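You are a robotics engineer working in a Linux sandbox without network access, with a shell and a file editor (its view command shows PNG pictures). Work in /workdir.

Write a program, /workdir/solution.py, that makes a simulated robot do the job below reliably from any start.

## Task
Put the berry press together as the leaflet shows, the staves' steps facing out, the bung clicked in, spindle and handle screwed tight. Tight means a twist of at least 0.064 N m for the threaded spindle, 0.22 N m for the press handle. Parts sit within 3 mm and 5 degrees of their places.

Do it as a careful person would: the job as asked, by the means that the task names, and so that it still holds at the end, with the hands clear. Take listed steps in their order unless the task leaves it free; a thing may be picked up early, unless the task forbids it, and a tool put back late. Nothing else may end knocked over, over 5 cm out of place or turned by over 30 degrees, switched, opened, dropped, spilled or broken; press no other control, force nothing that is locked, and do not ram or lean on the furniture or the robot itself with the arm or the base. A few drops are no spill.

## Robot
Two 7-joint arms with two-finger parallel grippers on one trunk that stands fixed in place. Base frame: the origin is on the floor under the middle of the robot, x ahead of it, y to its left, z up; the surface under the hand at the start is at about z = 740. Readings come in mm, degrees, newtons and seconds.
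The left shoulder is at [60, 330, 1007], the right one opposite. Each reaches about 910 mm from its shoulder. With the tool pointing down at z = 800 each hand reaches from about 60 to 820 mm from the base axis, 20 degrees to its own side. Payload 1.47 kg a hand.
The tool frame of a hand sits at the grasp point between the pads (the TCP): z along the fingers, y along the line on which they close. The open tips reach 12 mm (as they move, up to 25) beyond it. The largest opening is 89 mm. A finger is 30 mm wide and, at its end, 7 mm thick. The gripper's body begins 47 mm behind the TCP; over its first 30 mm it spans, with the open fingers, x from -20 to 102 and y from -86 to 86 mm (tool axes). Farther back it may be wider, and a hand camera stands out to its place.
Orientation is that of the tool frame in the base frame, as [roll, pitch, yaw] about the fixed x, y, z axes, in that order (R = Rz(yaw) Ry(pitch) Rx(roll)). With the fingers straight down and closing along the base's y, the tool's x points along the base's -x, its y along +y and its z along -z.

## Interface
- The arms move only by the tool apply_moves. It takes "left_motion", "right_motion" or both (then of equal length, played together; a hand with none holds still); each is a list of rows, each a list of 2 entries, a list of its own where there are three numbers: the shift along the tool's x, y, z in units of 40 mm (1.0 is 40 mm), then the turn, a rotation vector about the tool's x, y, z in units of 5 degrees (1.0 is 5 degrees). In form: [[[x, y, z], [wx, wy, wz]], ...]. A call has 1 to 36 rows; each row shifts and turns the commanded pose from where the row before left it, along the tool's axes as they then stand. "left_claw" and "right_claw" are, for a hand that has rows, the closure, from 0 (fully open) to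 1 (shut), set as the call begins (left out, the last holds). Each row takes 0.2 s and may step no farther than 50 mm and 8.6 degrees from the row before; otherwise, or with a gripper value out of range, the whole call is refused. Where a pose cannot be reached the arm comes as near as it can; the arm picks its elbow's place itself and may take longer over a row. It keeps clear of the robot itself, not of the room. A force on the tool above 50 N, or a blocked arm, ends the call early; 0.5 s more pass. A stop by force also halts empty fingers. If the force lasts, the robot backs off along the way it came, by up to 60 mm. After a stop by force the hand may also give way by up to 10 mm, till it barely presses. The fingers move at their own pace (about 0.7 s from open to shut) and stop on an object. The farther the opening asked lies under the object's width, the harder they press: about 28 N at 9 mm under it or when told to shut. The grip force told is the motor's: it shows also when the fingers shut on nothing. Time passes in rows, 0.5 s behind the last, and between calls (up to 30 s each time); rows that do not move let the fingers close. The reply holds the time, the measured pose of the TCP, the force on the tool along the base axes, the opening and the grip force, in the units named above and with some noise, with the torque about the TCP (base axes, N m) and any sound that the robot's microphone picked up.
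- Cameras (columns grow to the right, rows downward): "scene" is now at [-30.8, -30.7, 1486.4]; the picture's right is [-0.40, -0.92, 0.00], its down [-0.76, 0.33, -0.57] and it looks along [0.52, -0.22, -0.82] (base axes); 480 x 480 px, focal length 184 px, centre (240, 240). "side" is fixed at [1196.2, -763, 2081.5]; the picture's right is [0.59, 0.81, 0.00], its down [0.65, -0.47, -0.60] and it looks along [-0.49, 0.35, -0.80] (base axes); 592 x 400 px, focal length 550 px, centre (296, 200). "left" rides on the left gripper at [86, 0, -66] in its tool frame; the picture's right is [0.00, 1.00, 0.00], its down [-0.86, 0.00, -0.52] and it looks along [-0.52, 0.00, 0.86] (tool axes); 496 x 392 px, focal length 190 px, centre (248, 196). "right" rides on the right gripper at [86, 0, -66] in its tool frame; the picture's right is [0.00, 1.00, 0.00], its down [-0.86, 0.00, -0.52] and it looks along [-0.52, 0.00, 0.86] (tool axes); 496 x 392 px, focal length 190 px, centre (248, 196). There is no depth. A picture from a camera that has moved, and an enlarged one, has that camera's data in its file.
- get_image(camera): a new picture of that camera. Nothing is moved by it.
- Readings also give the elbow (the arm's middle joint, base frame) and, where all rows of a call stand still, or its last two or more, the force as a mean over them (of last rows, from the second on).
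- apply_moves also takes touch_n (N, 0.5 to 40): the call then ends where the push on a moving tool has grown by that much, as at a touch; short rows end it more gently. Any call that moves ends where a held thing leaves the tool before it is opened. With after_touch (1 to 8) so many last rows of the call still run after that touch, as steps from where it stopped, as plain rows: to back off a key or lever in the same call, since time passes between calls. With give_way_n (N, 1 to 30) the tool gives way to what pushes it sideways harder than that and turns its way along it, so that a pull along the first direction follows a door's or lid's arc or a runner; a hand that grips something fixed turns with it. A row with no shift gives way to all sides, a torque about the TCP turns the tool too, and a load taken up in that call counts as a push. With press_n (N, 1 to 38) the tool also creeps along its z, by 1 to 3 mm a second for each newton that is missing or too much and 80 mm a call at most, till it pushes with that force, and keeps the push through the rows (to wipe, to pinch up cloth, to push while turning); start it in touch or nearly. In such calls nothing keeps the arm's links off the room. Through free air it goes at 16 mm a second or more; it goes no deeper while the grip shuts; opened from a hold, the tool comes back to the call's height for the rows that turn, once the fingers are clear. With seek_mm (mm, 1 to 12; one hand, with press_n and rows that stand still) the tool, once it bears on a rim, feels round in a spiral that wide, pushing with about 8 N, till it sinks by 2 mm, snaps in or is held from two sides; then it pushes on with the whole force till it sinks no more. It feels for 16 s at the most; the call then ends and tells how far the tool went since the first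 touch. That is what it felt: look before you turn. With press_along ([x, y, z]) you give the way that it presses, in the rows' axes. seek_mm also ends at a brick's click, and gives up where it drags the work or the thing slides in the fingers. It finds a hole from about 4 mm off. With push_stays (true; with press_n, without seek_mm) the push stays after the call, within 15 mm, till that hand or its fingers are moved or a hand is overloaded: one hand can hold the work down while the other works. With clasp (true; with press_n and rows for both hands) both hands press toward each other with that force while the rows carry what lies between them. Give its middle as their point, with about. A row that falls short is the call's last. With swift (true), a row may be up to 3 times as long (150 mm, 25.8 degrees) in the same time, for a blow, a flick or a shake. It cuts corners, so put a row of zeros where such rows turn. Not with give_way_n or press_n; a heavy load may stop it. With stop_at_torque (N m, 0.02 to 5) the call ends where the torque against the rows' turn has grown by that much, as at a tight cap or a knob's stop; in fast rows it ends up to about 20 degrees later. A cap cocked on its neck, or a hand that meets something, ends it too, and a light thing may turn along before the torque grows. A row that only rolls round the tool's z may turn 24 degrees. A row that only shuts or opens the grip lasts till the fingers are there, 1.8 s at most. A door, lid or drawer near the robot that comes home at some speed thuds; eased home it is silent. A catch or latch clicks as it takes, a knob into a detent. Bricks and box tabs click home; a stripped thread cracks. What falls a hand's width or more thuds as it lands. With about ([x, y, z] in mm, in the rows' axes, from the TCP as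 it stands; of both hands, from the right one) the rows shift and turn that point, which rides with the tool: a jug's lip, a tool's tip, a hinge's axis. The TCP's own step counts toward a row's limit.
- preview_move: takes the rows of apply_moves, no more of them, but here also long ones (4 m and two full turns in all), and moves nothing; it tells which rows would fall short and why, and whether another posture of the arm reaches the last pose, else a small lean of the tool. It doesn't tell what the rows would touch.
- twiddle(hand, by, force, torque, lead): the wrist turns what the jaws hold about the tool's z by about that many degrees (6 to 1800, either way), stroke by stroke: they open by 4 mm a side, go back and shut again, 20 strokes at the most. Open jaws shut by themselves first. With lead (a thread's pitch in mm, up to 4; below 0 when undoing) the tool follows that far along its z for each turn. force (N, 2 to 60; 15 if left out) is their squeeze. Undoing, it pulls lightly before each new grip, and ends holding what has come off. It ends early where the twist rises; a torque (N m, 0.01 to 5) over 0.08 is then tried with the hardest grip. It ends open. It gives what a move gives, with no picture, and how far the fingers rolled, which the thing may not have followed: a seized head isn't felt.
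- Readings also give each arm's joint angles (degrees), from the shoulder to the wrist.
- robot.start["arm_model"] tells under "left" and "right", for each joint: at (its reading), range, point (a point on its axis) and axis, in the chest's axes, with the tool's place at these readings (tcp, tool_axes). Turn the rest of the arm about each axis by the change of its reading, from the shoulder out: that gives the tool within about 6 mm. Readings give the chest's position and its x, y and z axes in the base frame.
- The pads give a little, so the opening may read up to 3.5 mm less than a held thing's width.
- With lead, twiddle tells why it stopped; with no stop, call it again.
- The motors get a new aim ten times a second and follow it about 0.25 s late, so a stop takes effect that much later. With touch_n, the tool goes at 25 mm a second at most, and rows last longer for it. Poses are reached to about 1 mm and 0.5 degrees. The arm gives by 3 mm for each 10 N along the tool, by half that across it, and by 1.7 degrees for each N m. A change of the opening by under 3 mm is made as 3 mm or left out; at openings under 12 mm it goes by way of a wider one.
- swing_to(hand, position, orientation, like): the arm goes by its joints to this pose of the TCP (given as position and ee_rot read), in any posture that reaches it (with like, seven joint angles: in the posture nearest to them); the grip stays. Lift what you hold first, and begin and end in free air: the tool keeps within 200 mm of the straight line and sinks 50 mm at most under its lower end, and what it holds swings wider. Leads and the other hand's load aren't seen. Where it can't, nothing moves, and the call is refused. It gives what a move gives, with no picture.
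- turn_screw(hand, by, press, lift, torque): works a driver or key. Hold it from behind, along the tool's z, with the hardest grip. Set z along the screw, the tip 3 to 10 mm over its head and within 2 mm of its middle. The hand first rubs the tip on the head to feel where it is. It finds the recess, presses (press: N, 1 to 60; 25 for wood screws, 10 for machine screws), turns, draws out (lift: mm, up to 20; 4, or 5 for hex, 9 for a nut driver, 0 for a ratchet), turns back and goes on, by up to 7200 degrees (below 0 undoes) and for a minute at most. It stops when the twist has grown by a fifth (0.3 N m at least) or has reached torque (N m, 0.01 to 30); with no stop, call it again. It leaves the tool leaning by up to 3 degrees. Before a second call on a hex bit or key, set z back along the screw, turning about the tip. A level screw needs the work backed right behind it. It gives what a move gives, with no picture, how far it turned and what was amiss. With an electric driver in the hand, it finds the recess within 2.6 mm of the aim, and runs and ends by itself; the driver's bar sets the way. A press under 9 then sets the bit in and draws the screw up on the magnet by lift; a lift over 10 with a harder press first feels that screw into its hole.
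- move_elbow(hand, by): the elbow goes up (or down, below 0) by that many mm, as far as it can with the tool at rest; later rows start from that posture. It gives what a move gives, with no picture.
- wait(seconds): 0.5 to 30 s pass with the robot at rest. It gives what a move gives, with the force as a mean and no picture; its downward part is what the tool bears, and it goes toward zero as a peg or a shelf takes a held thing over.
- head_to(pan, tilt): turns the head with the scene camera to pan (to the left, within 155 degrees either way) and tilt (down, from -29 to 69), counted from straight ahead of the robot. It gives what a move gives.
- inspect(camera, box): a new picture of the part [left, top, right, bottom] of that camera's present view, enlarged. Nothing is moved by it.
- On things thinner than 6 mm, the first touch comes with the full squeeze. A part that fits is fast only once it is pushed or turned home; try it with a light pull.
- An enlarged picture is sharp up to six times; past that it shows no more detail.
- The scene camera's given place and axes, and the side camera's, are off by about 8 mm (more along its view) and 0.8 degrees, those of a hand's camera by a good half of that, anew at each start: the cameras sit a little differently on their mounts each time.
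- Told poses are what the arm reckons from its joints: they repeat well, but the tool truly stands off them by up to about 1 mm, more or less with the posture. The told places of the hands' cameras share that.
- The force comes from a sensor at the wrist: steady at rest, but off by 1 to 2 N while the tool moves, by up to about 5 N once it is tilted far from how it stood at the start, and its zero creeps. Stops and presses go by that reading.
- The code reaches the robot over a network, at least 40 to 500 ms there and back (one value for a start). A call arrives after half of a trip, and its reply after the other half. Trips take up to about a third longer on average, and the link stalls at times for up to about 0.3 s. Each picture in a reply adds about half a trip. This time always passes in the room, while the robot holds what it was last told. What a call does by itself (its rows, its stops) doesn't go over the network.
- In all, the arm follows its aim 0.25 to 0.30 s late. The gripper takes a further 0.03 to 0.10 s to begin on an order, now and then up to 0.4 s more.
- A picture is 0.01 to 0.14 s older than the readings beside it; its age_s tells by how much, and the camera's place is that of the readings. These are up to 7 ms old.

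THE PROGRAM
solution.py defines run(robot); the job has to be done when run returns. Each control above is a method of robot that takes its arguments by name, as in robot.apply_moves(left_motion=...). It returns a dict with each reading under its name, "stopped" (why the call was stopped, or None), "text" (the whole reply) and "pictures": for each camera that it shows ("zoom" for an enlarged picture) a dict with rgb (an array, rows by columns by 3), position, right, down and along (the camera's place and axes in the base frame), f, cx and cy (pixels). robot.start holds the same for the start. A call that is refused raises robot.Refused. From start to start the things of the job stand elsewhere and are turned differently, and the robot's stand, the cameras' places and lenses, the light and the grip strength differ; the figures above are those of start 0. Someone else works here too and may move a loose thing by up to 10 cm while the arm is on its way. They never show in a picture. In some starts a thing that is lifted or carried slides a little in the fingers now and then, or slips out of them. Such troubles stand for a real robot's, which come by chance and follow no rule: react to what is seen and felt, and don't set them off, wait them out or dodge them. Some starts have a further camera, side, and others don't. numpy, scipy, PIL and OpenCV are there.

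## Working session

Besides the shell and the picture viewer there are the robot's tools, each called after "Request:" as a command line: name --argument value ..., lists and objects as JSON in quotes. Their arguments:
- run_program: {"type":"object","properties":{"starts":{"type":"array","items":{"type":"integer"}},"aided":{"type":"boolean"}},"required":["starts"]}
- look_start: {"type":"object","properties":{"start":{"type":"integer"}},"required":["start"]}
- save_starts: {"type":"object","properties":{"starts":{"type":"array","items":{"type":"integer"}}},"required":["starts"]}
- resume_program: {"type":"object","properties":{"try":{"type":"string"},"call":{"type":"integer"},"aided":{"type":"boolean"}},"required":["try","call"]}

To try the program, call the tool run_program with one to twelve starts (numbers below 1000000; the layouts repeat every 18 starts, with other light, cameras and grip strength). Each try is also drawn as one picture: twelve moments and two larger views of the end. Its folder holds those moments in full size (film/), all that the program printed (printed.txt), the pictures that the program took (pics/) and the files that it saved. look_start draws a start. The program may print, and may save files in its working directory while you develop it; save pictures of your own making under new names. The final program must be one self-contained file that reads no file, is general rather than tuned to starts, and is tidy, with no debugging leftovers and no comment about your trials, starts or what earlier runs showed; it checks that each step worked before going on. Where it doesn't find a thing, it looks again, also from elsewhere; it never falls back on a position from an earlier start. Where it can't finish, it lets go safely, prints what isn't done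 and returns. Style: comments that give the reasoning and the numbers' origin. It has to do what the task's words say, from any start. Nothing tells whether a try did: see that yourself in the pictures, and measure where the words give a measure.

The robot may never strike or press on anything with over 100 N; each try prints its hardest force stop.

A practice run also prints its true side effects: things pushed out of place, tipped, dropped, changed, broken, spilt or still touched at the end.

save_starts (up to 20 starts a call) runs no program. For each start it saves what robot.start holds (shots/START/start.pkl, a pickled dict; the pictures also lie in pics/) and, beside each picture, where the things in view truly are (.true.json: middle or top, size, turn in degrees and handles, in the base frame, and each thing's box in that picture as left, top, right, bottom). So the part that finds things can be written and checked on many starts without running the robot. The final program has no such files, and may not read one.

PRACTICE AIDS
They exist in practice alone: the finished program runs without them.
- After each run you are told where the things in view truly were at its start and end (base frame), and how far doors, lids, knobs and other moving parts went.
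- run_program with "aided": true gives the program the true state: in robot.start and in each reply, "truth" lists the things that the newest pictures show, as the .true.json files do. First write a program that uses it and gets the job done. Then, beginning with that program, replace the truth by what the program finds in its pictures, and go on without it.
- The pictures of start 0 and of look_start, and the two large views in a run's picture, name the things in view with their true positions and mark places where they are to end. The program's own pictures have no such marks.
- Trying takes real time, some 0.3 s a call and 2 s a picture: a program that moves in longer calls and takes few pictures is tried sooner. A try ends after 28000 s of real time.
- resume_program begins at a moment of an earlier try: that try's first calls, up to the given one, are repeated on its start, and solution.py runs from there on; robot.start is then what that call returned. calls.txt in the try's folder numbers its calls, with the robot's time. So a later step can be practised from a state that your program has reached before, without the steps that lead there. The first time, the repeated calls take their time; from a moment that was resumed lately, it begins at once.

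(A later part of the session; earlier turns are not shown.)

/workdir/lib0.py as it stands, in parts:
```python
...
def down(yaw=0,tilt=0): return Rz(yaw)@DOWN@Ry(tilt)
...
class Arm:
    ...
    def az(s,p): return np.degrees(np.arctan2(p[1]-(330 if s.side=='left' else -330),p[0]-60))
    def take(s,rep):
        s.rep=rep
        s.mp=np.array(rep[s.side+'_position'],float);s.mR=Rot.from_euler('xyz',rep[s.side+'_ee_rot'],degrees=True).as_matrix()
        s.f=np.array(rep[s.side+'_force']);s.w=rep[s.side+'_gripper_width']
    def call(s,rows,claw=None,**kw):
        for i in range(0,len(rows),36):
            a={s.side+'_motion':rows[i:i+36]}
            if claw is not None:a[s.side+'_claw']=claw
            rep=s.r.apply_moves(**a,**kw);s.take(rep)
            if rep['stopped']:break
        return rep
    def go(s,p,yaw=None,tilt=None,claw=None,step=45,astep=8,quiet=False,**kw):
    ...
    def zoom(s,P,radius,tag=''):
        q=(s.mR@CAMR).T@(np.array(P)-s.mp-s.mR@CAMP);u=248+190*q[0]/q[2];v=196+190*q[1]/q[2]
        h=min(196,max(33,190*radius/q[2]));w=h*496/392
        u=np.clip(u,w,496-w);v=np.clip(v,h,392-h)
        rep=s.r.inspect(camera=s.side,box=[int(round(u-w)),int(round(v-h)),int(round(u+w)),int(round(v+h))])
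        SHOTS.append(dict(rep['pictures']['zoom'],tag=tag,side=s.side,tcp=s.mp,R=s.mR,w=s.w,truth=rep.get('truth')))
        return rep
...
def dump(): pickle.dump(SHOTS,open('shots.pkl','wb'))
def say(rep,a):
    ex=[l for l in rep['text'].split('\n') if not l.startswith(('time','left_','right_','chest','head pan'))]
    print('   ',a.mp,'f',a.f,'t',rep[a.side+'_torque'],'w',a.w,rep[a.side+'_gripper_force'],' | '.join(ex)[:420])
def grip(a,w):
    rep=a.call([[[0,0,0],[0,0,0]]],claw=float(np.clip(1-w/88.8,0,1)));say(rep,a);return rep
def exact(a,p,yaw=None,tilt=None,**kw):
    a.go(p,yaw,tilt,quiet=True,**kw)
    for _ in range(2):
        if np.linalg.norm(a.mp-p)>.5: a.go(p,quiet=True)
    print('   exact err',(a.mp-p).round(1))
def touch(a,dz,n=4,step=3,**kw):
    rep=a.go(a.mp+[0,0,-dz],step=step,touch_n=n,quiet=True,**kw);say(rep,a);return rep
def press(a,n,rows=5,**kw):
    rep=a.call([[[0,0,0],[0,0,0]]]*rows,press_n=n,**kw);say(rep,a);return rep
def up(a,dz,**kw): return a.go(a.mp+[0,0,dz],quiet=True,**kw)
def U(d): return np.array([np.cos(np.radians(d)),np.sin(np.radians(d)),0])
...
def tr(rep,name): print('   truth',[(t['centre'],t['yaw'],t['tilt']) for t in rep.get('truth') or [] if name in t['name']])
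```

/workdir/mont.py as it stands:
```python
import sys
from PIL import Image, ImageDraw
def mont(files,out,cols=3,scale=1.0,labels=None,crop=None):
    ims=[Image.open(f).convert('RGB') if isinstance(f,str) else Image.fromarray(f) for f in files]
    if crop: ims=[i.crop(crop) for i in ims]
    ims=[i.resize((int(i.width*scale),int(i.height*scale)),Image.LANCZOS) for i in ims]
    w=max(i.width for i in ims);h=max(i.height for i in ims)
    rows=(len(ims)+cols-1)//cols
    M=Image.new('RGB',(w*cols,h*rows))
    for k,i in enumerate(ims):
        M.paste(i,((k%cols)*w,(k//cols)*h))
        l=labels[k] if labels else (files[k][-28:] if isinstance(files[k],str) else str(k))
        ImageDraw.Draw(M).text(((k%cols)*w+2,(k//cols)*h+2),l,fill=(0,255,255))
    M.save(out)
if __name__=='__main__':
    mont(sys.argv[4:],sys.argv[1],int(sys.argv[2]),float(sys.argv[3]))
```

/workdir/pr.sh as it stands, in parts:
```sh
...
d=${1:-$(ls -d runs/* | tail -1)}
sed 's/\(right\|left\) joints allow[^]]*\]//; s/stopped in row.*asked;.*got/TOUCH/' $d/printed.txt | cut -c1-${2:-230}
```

```bash
cd /workdir; d=$(ls -d runs/* | tail -1); sed 's/right joints allow[^]]*\]//; s/stopped in row.*asked;.*got/TOUCH/' $d/printed.txt | cut -c1-170 | head -48; tail -2 $d/calls.txt; python3 mont.py m.png 3 0.8 $d/pics/*zoom.png
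```

```text
    [497.  -78.2 855.8] f [0.4 0.3 0.1] t [-0.06, 0.05, 0.02] w 9.2 28.1 
    [ 380.4 -120.3  849.9] f [0.2 0.4 0.4] t [-0.06, 0.03, 0.01] w 8.8 27.5  | TOUCH
    [ 380.5 -120.2  849.9] f [-0.1  0.4  0.1] t [-0.08, -0.02, 0.02] w 24.8 0.1 
    [ 380. -120.  850.] f [ 0.   0.3 -0.1] t [-0.06, 0.0, 0.01] w 9.2 28.2 
   exact err [-0.3  0.1 -0.4]
    [ 405.8 -265.8  870.1] f [ 1.5  0.8 -0.1] t [0.0, -0.13, 0.0] w 8.8 28.1  | TOUCH
0 depth err [0.7 0.4 0.3] [14.0, -14.6, -3.5, 149.5, -1.2, 44.7, -96.7]
    [ 405.2 -265.9  869.5] f [0.  0.3 0. ] t [-0.04, 0.0, 0.02] w 18.0 0.0 
    [548.3 -77.2 855.8] f [0.1 0.4 0. ] t [-0.07, -0.01, 0.02] w 9.2 27.8 
   exact err [-0.5  0.6  0.3]
    [ 424.1 -290.8  869.7] f [1.2 0.7 0. ] t [0.01, -0.09, 0.03] w 8.8 27.5  | TOUCH
1 depth err [ 0.9  0.8 -0.1] [16.1, -11.5, -9.9, 146.5, -3.0, 45.0, 44.6]
    [ 423.6 -291.6  869.7] f [0.  0.3 0.1] t [-0.05, 0.0, 0.02] w 18.0 0.1 
    [497.2 -24.3 856.2] f [ 0.1  0.3 -0.2] t [-0.04, 0.02, 0.01] w 9.2 27.9 
   exact err [ 0.   0.6 -0.2]
    [ 454.7 -301.3  870. ] f [0.1 0.7 0.3] t [-0.04, 0.04, 0.01] w 8.8 27.3  | TOUCH
2 depth err [ 0.2  0.8 -0.2] [23.8, -6.2, -19.6, 140.8, -2.8, 45.0, 6.3]
    [ 454.4 -302.2  870.1] f [ 0.3  0.5 -0.1] t [-0.09, 0.05, 0.02] w 18.0 0.0 
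    [547.2 -24.1 856. ] f [ 0.2  0.4 -0.1] t [-0.07, 0.05, 0.01] w 9.2 28.0 
   exact err [ 0.6 -0.6 -0.4]
    [ 485.1 -292.3  889.5] f [ 0.1  0.4 -0.1] t [-0.07, 0.04, 0.01] w 8.8 27.8  | TOUCH
3 depth err [ 0.3  0.1 19.5] [37.7, -2.8, -32.6, 133.2, -1.3, 49.0, -30.6]
    [ 484.9 -292.8  889.7] f [ 0.4  0.4 -0.1] t [-0.07, 0.05, 0.01] w 18.0 0.1 
    [497.3  29.3 855.8] f [0.6 0.  0.7] t [0.03, 0.02, 0.01] w 8.8 27.7 
   exact err [-0.8  0.6 -1.1]
    [ 504.1 -264.4  869.8] f [0.5 0.9 0. ] t [0.08, 0.0, 0.01] w 8.8 27.3  | TOUCH
4 depth err [-0.2  0.8 -0. ] [22.4, 3.9, -14.1, 129.6, 1.2, 46.8, 115.4]
    [ 503.5 -265.4  869.6] f [0.  0.2 0.1] t [-0.05, -0.01, 0.01] w 18.0 0.0 
    [547.5  30.2 855.7] f [ 0.   0.3 -0.2] t [-0.05, 0.0, 0.01] w 9.2 27.5 
   exact err [-0.3 -1.1  0.4]
    [ 502.9 -234.5  869.6] f [0.3 0.6 0.3] t [0.03, 0.04, 0.01] w 8.8 27.7  | TOUCH
5 depth err [-1.1 -0.4 -0.1] [2.0, 4.6, 10.2, 128.8, -0.9, 46.9, 84.7]
    [ 503.8 -235.1  869.5] f [ 0.1  0.2 -0.2] t [-0.05, 0.02, 0.01] w 18.0 0.0 
    [497.7  82.8 855.6] f [0.3 0.1 0.1] t [-0.03, 0.03, 0.01] w 8.8 27.9 
   exact err [-0.1 -0.1 -0.3]
    [ 484.2 -207.6  869.4] f [0.1 0.1 0.5] t [-0.08, 0.07, 0.01] w 8.8 27.9  | TOUCH
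6 depth err [ 0.2 -0.3 -0.2] [-12.9, 2.8, 29.1, 131.3, -1.9, 46.3, 53.4]
    [ 484.2 -207.6  869.4] f [0.3 0.4 0.1] t [-0.08, 0.04, 0.01] w 18.0 0.0 
    [548.5  84.2 855.1] f [ 0.1  0.3 -0.1] t [-0.06, 0.03, 0.02] w 8.8 27.7 
   exact err [-0.   0.4 -0.3]
    [ 454.3 -198.3  869.1] f [-0.5 -0.9  1. ] t [-0.12, 0.13, -0.02] w 8.8 27.2  | TOUCH
7 depth err [-0.5 -0.2  0. ] [-45.2, -5.0, 63.5, 136.9, 6.0, 45.1, 13.9]
    [ 455.2 -197.4  869.2] f [0.1 0.  0.1] t [-0.03, 0.02, 0.02] w 18.0 0.1 
    [497.8 138.  856.6] f [ 0.2  0.2 -0.2] t [-0.04, 0.01, 0.01] w 9.2 27.9 
   exact err [ 0.4  0.4 -0. ]
    [ 424.1 -207.9  870.8] f [ 0.3 -0.5  0.6] t [-0.05, 0.03, 0.02] w 8.8 27.9  | TOUCH
8 depth err [0.1 0.1 0.2] [-89.4, 24.2, 109.5, 141.7, -30.5, 50.8, 6.2]
    [ 424.1 -207.9  870.7] f [0.2 0.1 0. ] t [-0.03, 0.03, 0.01] w 18.0 0.0 
198 485.6 s apply_moves
199 485.8 s inspect
```

```bash
cd /workdir
cat > main0.py <<'E'
B=np.array([454.7,-250.0,740]);BY=180.1
def run(robot):
    R=Arm(robot,'right');L=Arm(robot,'left')
    def wrap(y,p): return (y-R.az(p))%360+R.az(p)
    def elbow():
        if R.rep['right_elbow'][2]<1200: R.take(robot.move_elbow(hand='right',by=150));print('elbow',R.rep['right_elbow'])
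    print('hoop')
    H=np.array([600.7,-512.9,740]);g=H-78*U(4.44)+(2+25.3)*Z
    up(R,30);R.go([g[0],g[1],980],184.44,claw=.62,quiet=True);elbow();exact(R,g);grip(R,0)
    off=R.mR.T@(H-R.mp);off[1]=0
    say(up(R,40,step=10),R);tr(R.zoom(R.mp+[40,0,-20],110,'hoop'),'hoop');up(R,200)
    p=B+99.5*Z-down(BY-90)@off
    R.go([p[0],p[1],1000],BY-90,quiet=True);exact(R,p+32*Z);tr(R.zoom(B+120*Z,100,'hoop'),'hoop')
    touch(R,40,5,2);print('err',R.mp-p);tr(R.zoom(B+120*Z,100,'hoop'),'hoop');grip(R,28);up(R,120)
    print('block')
    for i,(c,y,ty) in enumerate((([387.4,-16.3],-4.7,BY),)):
        yaw=wrap(y+180,c);R.go([c[0],c[1],980],yaw,claw=.45,quiet=True);elbow();exact(R,[c[0],c[1],740+34-7+25]);grip(R,0)
        dz=R.mp[2]-740;up(R,200);R.go(B+(162+dz)*Z,ty,quiet=True);exact(R,B+(158+dz)*Z);tr(R.zoom(B+160*Z,50,'block'),'block')
        touch(R,110,5,3);print('bottom',R.mp[2]-740-dz);tr(R.zoom(B+100*Z,70,'block'),'block');grip(R,38);up(R,130);tr(R.zoom(B+100*Z,70,'block'),'block')
    R.go([400,-400,1000],quiet=True)
    L.go([600,149,950],147,claw=.45);exact(L,[669,149,792]);grip(L,0);up(L,200);L.go([390,0,990],180,quiet=True);L.go([390,0,800],quiet=True);touch(L,15,3,2);grip(L,50);up(L,200);L.go([380,300,1050],quiet=True)
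    R.go([390,0,990],180,claw=.45,quiet=True);elbow();exact(R,[390,0,740+34-10+25]);grip(R,0);dz=R.mp[2]-740;up(R,200)
    R.go(B+(162+dz)*Z,BY-90,quiet=True);exact(R,B+(158+dz)*Z);touch(R,80,5,3);print('bottom',R.mp[2]-740-dz);grip(R,38);up(R,100);tr(R.zoom(B+100*Z,70,'block'),'block')
    print('washer')
    R.go([401,-401,980],90,claw=.3,quiet=True);exact(R,[401,-401,740+2+24]);grip(R,0);dz=R.mp[2]-740;up(R,200)
    R.go(B+(162+dz)*Z,180,quiet=True);exact(R,B+(158+dz)*Z);R.zoom(B+160*Z,40,'washer');touch(R,45,5,2);print('bottom',R.mp[2]-740-dz);grip(R,52);up(R,100);tr(R.zoom(B+100*Z,70,'washer'),'washer')
    print('handle')
    R.go([308.2,-610.7,980],85,claw=.5,quiet=True);elbow();exact(R,[308.2,-610.7,740+6+25]);grip(R,0);dz=R.mp[2]-740;say(up(R,200),R)
    R.go(B+(165+dz)*Z,180,quiet=True);exact(R,B+(158+dz)*Z);R.zoom(B+160*Z,60,'handle');touch(R,25,4,1);print('bottom',R.mp[2]-740-dz);R.zoom(B+160*Z,60,'handle')
    dump()
E
cat lib0.py main0.py > solution.py
cat > pr.sh <<'E'
#!/bin/bash
d=${1:-$(ls -d runs/* | tail -1)}
sed 's/\(right\|left\) joints allow[^]]*\]//; s/stopped in row.*asked;.*got/TOUCH/' $d/printed.txt | cut -c1-${2:-230}
E
chmod +x pr.sh
```

```text
(no output)
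```

Request:
resume_program --try "010_start0" --call 198 --aided true

```text
start 0: the program ran to its end; ended at 620 s after 84 calls; force stops 0; side effects: berry handle is still touched; picture: runs/011_start0/film.png
truly, at the start (base frame, mm): oak stave middle [495.0, 138.0, 798.0], turned 180.0 degrees; oak stave middle [495.0, 84.0, 798.0], turned 180.0 degrees; oak stave middle [495.0, 30.0, 798.0], turned 180.0 degrees; oak stave middle [495.0, -24.0, 798.0], turned 180.0 degrees; oak stave middle [495.0, -78.0, 798.0], turned 180.0 degrees; oak stave middle [545.0, 138.0, 798.0], turned 180.0 degrees; oak stave middle [545.0, 84.0, 798.0], turned 180.0 degrees; oak stave middle [545.0, 30.0, 798.0], turned 180.0 degrees; oak stave middle [545.0, -24.0, 798.0], turned 180.0 degrees; oak stave middle [545.0, -78.0, 798.0], turned 180.0 degrees; steel hoop middle [601.0, -513.0, 748.0], turned 4.0 degrees; pressing plate middle [309.0, -425.0, 757.0], turned -85.0 degrees; spacer block middle [388.0, -16.0, 757.0], turned -5.0 degrees; spacer block middle [669.0, 149.0, 757.0], turned 147.0 degrees; iron pressure washer middle [401.0, -401.0, 745.0], turned 76.0 degrees; threaded spindle middle [385.0, -549.0, 801.0], turned -76.0 degrees
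truly, at the end (base frame, mm): oak stave middle [423.0, -207.0, 812.0], turned 126.0 degrees; oak stave middle [487.0, -207.0, 812.0], turned 54.0 degrees; oak stave middle [505.0, -266.0, 813.0], turned -18.0 degrees; oak stave middle [455.0, -302.0, 813.0], turned -90.0 degrees; oak stave middle [404.0, -267.0, 812.0], turned -162.0 degrees; oak stave middle [404.0, -233.0, 812.0], turned 162.0 degrees; oak stave middle [455.0, -196.0, 812.0], turned 90.0 degrees; oak stave middle [505.0, -233.0, 813.0], turned 17.0 degrees; oak stave middle [486.0, -293.0, 813.0], turned -54.0 degrees; oak stave middle [423.0, -293.0, 812.0], turned -126.0 degrees; steel hoop middle [452.0, -248.0, 857.0], turned -90.0 degrees; pressing plate middle [455.0, -249.0, 777.0], turned -90.0 degrees; spacer block middle [456.0, -251.0, 811.0], turned 0.0 degrees; spacer block middle [456.0, -251.0, 845.0], turned 90.0 degrees; iron pressure washer middle [454.0, -250.0, 867.0], turned 165.0 degrees; threaded spindle middle [455.0, -250.0, 838.0], turned 22.0 degrees
| stopped in row 7 (left hand): the force on the tool changed by as much as was asked; the commanded pose now lies on the row's line, as far along as the tool got
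    [ 3.900e+02 -5.000e-01  7.912e+02] f [-0.6 -0.6 -0.1] t [0.11, -0.09, 0.01] w 50.0 0.0 left joints allow a turn about the tool's z of: [260.0, -170.0]
   exact err [ 0.3 -0.3  0. ]
    [ 3.902e+02 -2.000e-01  7.892e+02] f [0.3 0.3 0.5] t [-0.1, 0.08, 0.01] w 30.0 28.0 right joints allow a turn about the tool's z of: [170.0, -210.0]
   exact err [ 0.2 -0.7 -0.4]
    [ 455.2 -250.6  877.5] f [ 0.6  0.2 -0.4] t [-0.05, 0.07, 0.01] w 30.0 27.9 right joints allow a turn about the tool's z of: [70.0, -320.0] | stopped in row 25 (right hand): the force on the tool changed by as much as was asked; the commanded pose now lies on the row's line, as far along as the tool got
bottom 88.29999999999995
    [ 455.  -250.5  877.5] f [ 0.4  0.3 -0.2] t [-0.06, 0.04, 0.0] w 38.0 0.1 right joints allow a turn about the tool's z of: [70.0, -320.0]
   truth [([456.0, -251.0, 811.0], 0.0, 0), ([456.0, -251.0, 845.0], 90.0, 0)]
washer
   exact err [ 0.4 -0.3  0.6]
    [ 401.3 -401.3  766.6] f [ 0.5  0.1 -0.4] t [-0.04, 0.05, 0.01] w 40.8 27.6 right joints allow a turn about the tool's z of: [90.0, -300.0]
   exact err [-0.1  0.2 -0.4]
    [ 454.9 -249.5  888.6] f [ 0.2 -0.1  0.4] t [-0.01, 0.01, 0.01] w 40.8 27.1 right joints allow a turn about the tool's z of: [150.0, -240.0] | stopped in row 20 (right hand): the force on the tool changed by as much as was asked; the commanded pose now lies on the row's line, as far along as the tool got
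bottom 122.0
    [ 454.9 -249.5  888.6] f [ 0.4  0.1 -0.4] t [-0.02, 0.05, 0.01] w 52.0 0.1 right joints allow a turn about the tool's z of: [150.0, -240.0]
   truth [([454.0, -250.0, 867.0], 165.0, 0)]
handle
   exact err [-0.3  0.1 -0.2]
    [ 308.5 -610.8  772.3] f [-0.5  0.8  2.3] t [-0.05, 0.02, 0.0] w 28.1 27.4 right joints allow a turn about the tool's z of: [120.0, -270.0]
    [ 307.8 -610.5  970.6] f [ 0.3  0.4 -2.4] t [-0.08, 0.02, 0.01] w 28.1 27.8 right joints allow a turn about the tool's z of: [110.0, -280.0]
   exact err [-0.2  0.4  0.6]
    [ 455.  -250.   925.1] f [ 1.2  0.1 -0.1] t [-0.04, 0.02, 0.0] w 28.1 27.8 right joints allow a turn about the tool's z of: [150.0, -240.0] | stopped in row 7 (right hand): the force on the tool changed by as much as was asked; the commanded pose now lies on the row's line, as far along as the tool got
bottom 152.80000000000007
```

```bash
cd /workdir; d=$(ls -d runs/* | tail -1); ./pr.sh | head -32; tail -2 $d/calls.txt; python3 mont.py m.png 4 0.7 $d/pics/*zoom.png
```

```text
hoop
   exact err [-0.8  0.2  0.8]
    [ 522.3 -518.7  767. ] f [ 0.2  0.2 -0.2] t [-0.06, 0.15, 0.0] w 15.9 28.5 
    [ 521.6 -519.   807.1] f [ 0.2  0.3 -2. ] t [-0.08, 0.17, 0.01] w 15.9 27.8 
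   truth [([601.0, -513.0, 789.0], 5.0, 0)]
   exact err [ 0.5 -0.9  0.8]
   truth [([455.0, -252.0, 881.0], -90.0, 0)]
    [ 454.7 -171.7  886.4] f [-0.6  0.5 -2.5] t [0.18, 0.09, -0.03] w 15.9 27.7  | TOUCH
err [ 0.13737098 -0.40769132 20.17493315]
   truth [([455.0, -251.0, 869.0], -90.0, 0)]
    [ 455.  -171.7  886.7] f [ 0.2  0.3 -0.1] t [-0.06, 0.01, 0.0] w 27.6 0.0 
block
   exact err [-1.3  0.   0. ]
    [386.1 -16.3 792. ] f [ 0.3  0.2 -0.2] t [-0.03, 0.04, 0.01] w 30.0 28.4 
   exact err [-0.1  0.3 -0.3]
   truth [([456.0, -250.0, 915.0], 1.0, 0), ([669.0, 149.0, 757.0], 147.0, 0)]
    [ 454.8 -249.7  847.7] f [-0.3 -0.2  0.5] t [-0.03, 0.0, 0.01] w 30.0 27.9  | TOUCH
bottom 55.700000000000045
   truth [([456.0, -250.0, 813.0], 0.0, 1), ([669.0, 149.0, 757.0], 147.0, 0)]
    [ 454.8 -249.7  847.8] f [ 0.1  0.3 -0.1] t [-0.06, 0.0, 0.01] w 38.0 0.1 
   truth [([456.0, -251.0, 811.0], 0.0, 0), ([669.0, 149.0, 757.0], 147.0, 0)]
l [600. 149. 950.] 147 0 err [ 0.4 -0.1  0.6] [0.  0.2 0.2] f [-0.8 -0.5  0.5] w 48.8 None [17, 20, 2, 93, -1, 67, -14]
   exact err [ 0.2  0.7 -0.5]
    [669.2 149.7 791.4] f [-0.2 -0.7  0.1] t [0.16, -0.03, 0.0] w 30.0 28.2 
    [ 3.901e+02 -5.000e-01  7.913e+02] f [-0.4 -0.8  0. ] t [0.11, -0.09, 0.02] w 30.0 27.4  | TOUCH
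    [ 3.900e+02 -5.000e-01  7.912e+02] f [-0.6 -0.6 -0.1] t [0.11, -0.09, 0.01] w 50.0 0.0 
   exact err [ 0.3 -0.3  0. ]
    [ 3.902e+02 -2.000e-01  7.892e+02] f [0.3 0.3 0.5] t [-0.1, 0.08, 0.01] w 30.0 28.0 
   exact err [ 0.2 -0.7 -0.4]
    [ 455.2 -250.6  877.5] f [ 0.6  0.2 -0.4] t [-0.05, 0.07, 0.01] w 30.0 27.9  | TOUCH
bottom 88.29999999999995
    [ 455.  -250.5  877.5] f [ 0.4  0.3 -0.2] t [-0.06, 0.04, 0.0] w 38.0 0.1 
281 619.5 s apply_moves
282 619.7 s inspect
```

View /workdir/m.png

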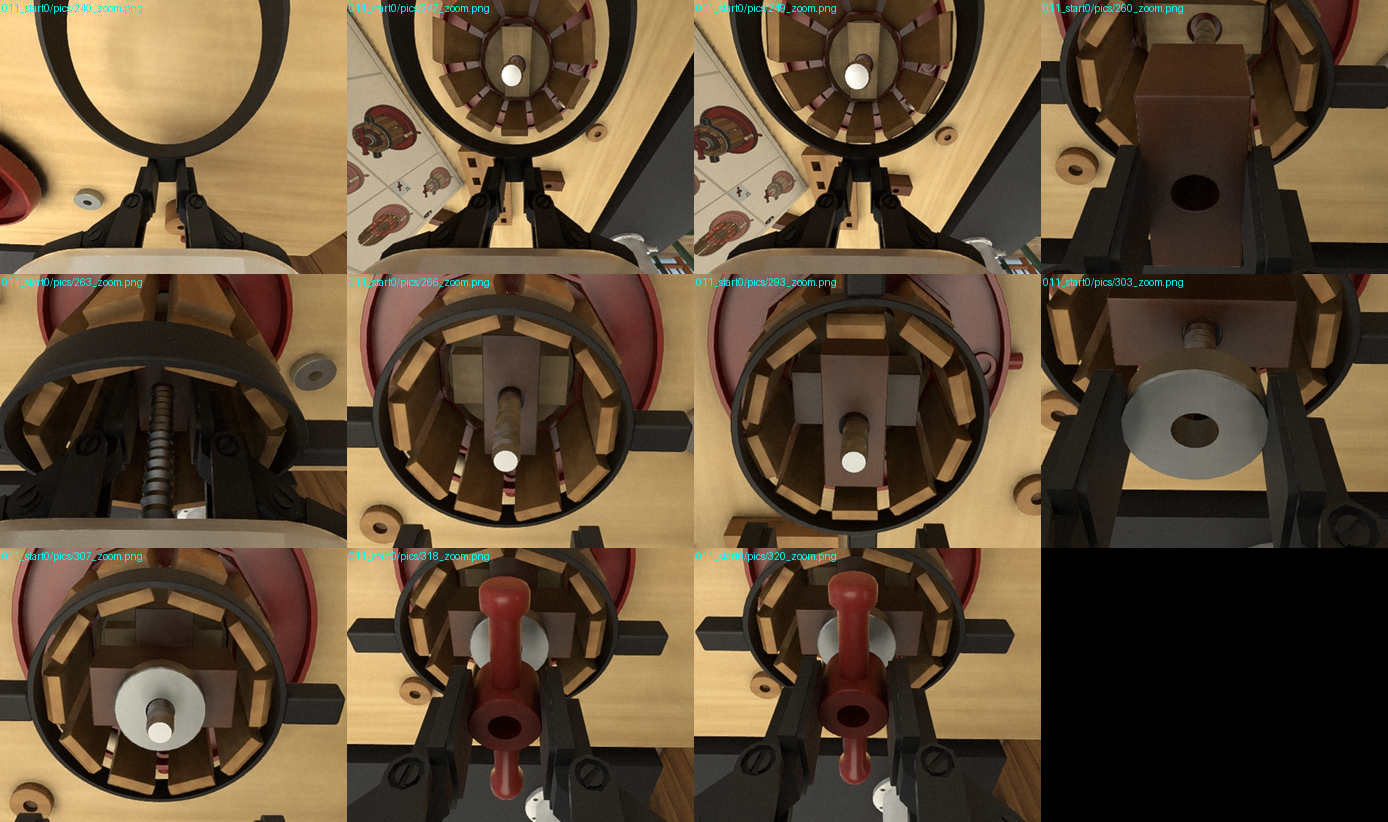

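```bash
cd /workdir
cat > main0.py <<'E'
B=np.array([454.7,-250.0,740]);BY=180.1
def run(robot):
    R=Arm(robot,'right')
    press(R,5)
    rep=R.call([[[0,0,0],[0,0,4]]]*9,press_n=5,stop_at_torque=0.15);say(rep,R)
    grip(R,38);up(R,16.0)
    for k in range(12):
        rep=robot.twiddle(hand='right',by=720,force=20,torque=0.28,lead=1.75);R.take(rep);say(rep,R)
        if 'stopped' in rep['text']: break
    R.zoom(B+140*Z,60,'handle')
    grip(R,0)
    for k in range(40):
        rep=R.call([[[0,0,0],[0,0,.4]]]+[[[0,0,0],[0,0,0]]]*2);print(k,rep['right_torque'][2],rep['right_ee_rot'][2],'crack' in rep['text'],end='; ')
        if 'crack' in rep['text']:break
    dump()
E
cat lib0.py main0.py > solution.py; sed -n '200,215p' runs/011_start0/calls.txt | tr '\n' ';'
```

```text
200 489.0 s apply_moves;201 490.8 s apply_moves;202 491.7 s apply_moves;203 492.6 s apply_moves;204 493.9 s apply_moves;205 495.6 s apply_moves;206 495.7 s inspect;207 497.5 s apply_moves;208 500.7 s apply_moves;209 502.0 s apply_moves;210 503.0 s apply_moves;211 503.9 s apply_moves;212 504.1 s inspect;213 506.6 s apply_moves;214 506.8 s inspect;215 508.0 s apply_moves;
```

Request:
resume_program --try "011_start0" --call 281 --aided true

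```text
start 0: the program ran to its end; ended at 813 s after 49 calls; force stops 0; side effects: berry handle is still touched; picture: runs/012_start0/film.png
truly, at the start (base frame, mm): oak stave middle [495.0, 138.0, 798.0], turned 180.0 degrees; oak stave middle [495.0, 84.0, 798.0], turned 180.0 degrees; oak stave middle [495.0, 30.0, 798.0], turned 180.0 degrees; oak stave middle [495.0, -24.0, 798.0], turned 180.0 degrees; oak stave middle [495.0, -78.0, 798.0], turned 180.0 degrees; oak stave middle [545.0, 138.0, 798.0], turned 180.0 degrees; oak stave middle [545.0, 84.0, 798.0], turned 180.0 degrees; oak stave middle [545.0, 30.0, 798.0], turned 180.0 degrees; oak stave middle [545.0, -24.0, 798.0], turned 180.0 degrees; oak stave middle [545.0, -78.0, 798.0], turned 180.0 degrees; steel hoop middle [601.0, -513.0, 748.0], turned 4.0 degrees; pressing plate middle [309.0, -425.0, 757.0], turned -85.0 degrees; spacer block middle [388.0, -16.0, 757.0], turned -5.0 degrees; spacer block middle [669.0, 149.0, 757.0], turned 147.0 degrees; iron pressure washer middle [401.0, -401.0, 745.0], turned 76.0 degrees; threaded spindle middle [385.0, -549.0, 801.0], turned -76.0 degrees
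truly, at the end (base frame, mm): oak stave middle [423.0, -207.0, 812.0], turned 126.0 degrees; oak stave middle [487.0, -207.0, 812.0], turned 54.0 degrees; oak stave middle [505.0, -267.0, 813.0], turned -19.0 degrees; oak stave middle [455.0, -302.0, 813.0], turned -90.0 degrees; oak stave middle [404.0, -267.0, 812.0], turned -162.0 degrees; oak stave middle [404.0, -233.0, 812.0], turned 162.0 degrees; oak stave middle [455.0, -196.0, 812.0], turned 90.0 degrees; oak stave middle [506.0, -233.0, 812.0], turned 16.0 degrees; oak stave middle [486.0, -293.0, 813.0], turned -54.0 degrees; oak stave middle [423.0, -293.0, 812.0], turned -126.0 degrees; steel hoop middle [453.0, -249.0, 856.0], turned -91.0 degrees; pressing plate middle [455.0, -249.0, 777.0], turned -91.0 degrees; spacer block middle [456.0, -251.0, 811.0], turned -2.0 degrees; spacer block middle [456.0, -251.0, 845.0], turned 86.0 degrees; iron pressure washer middle [454.0, -250.0, 867.0], turned 161.0 degrees; threaded spindle middle [455.0, -250.0, 838.0], turned 14.0 degrees
    [ 454.9 -249.7  925.1] f [ 2.1 -1.   1.6] t [-0.05, 0.0, 0.02] w 28.1 27.6 right joints allow a turn about the tool's z of: [150.0, -240.0]
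    [ 454.3 -249.8  923.3] f [ 0.7 -0.2 -0.6] t [-0.04, 0.0, 0.04] w 28.1 28.5 right hand out of reach, approached as far as the arm can: row 8 (row 8: joint 7 at its end (1 is at the shoulder); short by 0.0 mm and 2.0 degrees) | right joints allow a turn about the tool's z of: [0.0, -360.0]
    [ 454.5 -250.3  922.1] f [ 0.4  0.  -0.4] t [-0.01, 0.04, 0.0] w 38.4 0.1 right joints allow a turn about the tool's z of: [0.0, -360.0]
    [ 454.5 -249.7  930.7] f [0.5 0.3 0. ] t [-0.05, 0.06, 0.01] w 42.0 0.1 fingers rolled: 720.0 | strokes: 6
    [ 454.7 -249.4  922.8] f [ 0.3  0.2 -0.4] t [-0.05, 0.04, 0.02] w 42.0 0.1 fingers rolled: 720.0 | strokes: 6
    [ 454.5 -249.8  920. ] f [ 0.3  0.2 -0.5] t [-0.04, 0.04, 0.01] w 41.6 0.0 fingers rolled: 220.0 | strokes: 4 | stopped: the twist at the wrist rose to the torque asked for
    [ 454.5 -249.8  920. ] f [ 0.2  0.2 -0.4] t [-0.02, 0.06, 0.02] w 26.0 28.1 right joints allow a turn about the tool's z of: [180.0, -210.0]
0 0.35 30.6 False; 1 0.44 28.6 False; 2 0.41 26.4 False; 3 0.4 24.5 False; 4 0.38 22.5 False; 5 0.36 20.4 False; 6 0.34 18.4 False; 7 0.33 16.4 False; 8 0.33 14.4 False; 9 0.3 12.4 False; 10 0.29 10.3 False; 11 0.27 8.2 False; 12 0.24 6.1 False; 13 0.23 4.2 False; 14 0.2 2.2 False; 15 0.17 0.1 False; 16 0.16 -1.9 False; 17 0.13 -4.1 False; 18 0.08 -6.1 False; 19 0.06 -8.2 False; 20 0.03 -10.2 False; 21 -0.03 -12.2 False; 22 -0.08 -14.4 False; 23 0.15 -16.0 False; 24 0.43 -17.5 False; 25 0.44 -19.3 False; 26 0.47 -21.4 False; 27 0.42 -23.7 False; 28 0.36 -25.7 False; 29 0.38 -27.7 False; 30 0.37 -29.6 False; 31 0.36 -31.6 False; 32 0.34 -33.6 False; 33 0.32 -35.6 False; 34 0.3 -37.8 False; 35 0.29 -39.8 False; 36 0.23 -41.9 False; 37 0.18 -43.7 False; 38 0.21 -45.9 False; 39 0.16 -48.0 False;
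```

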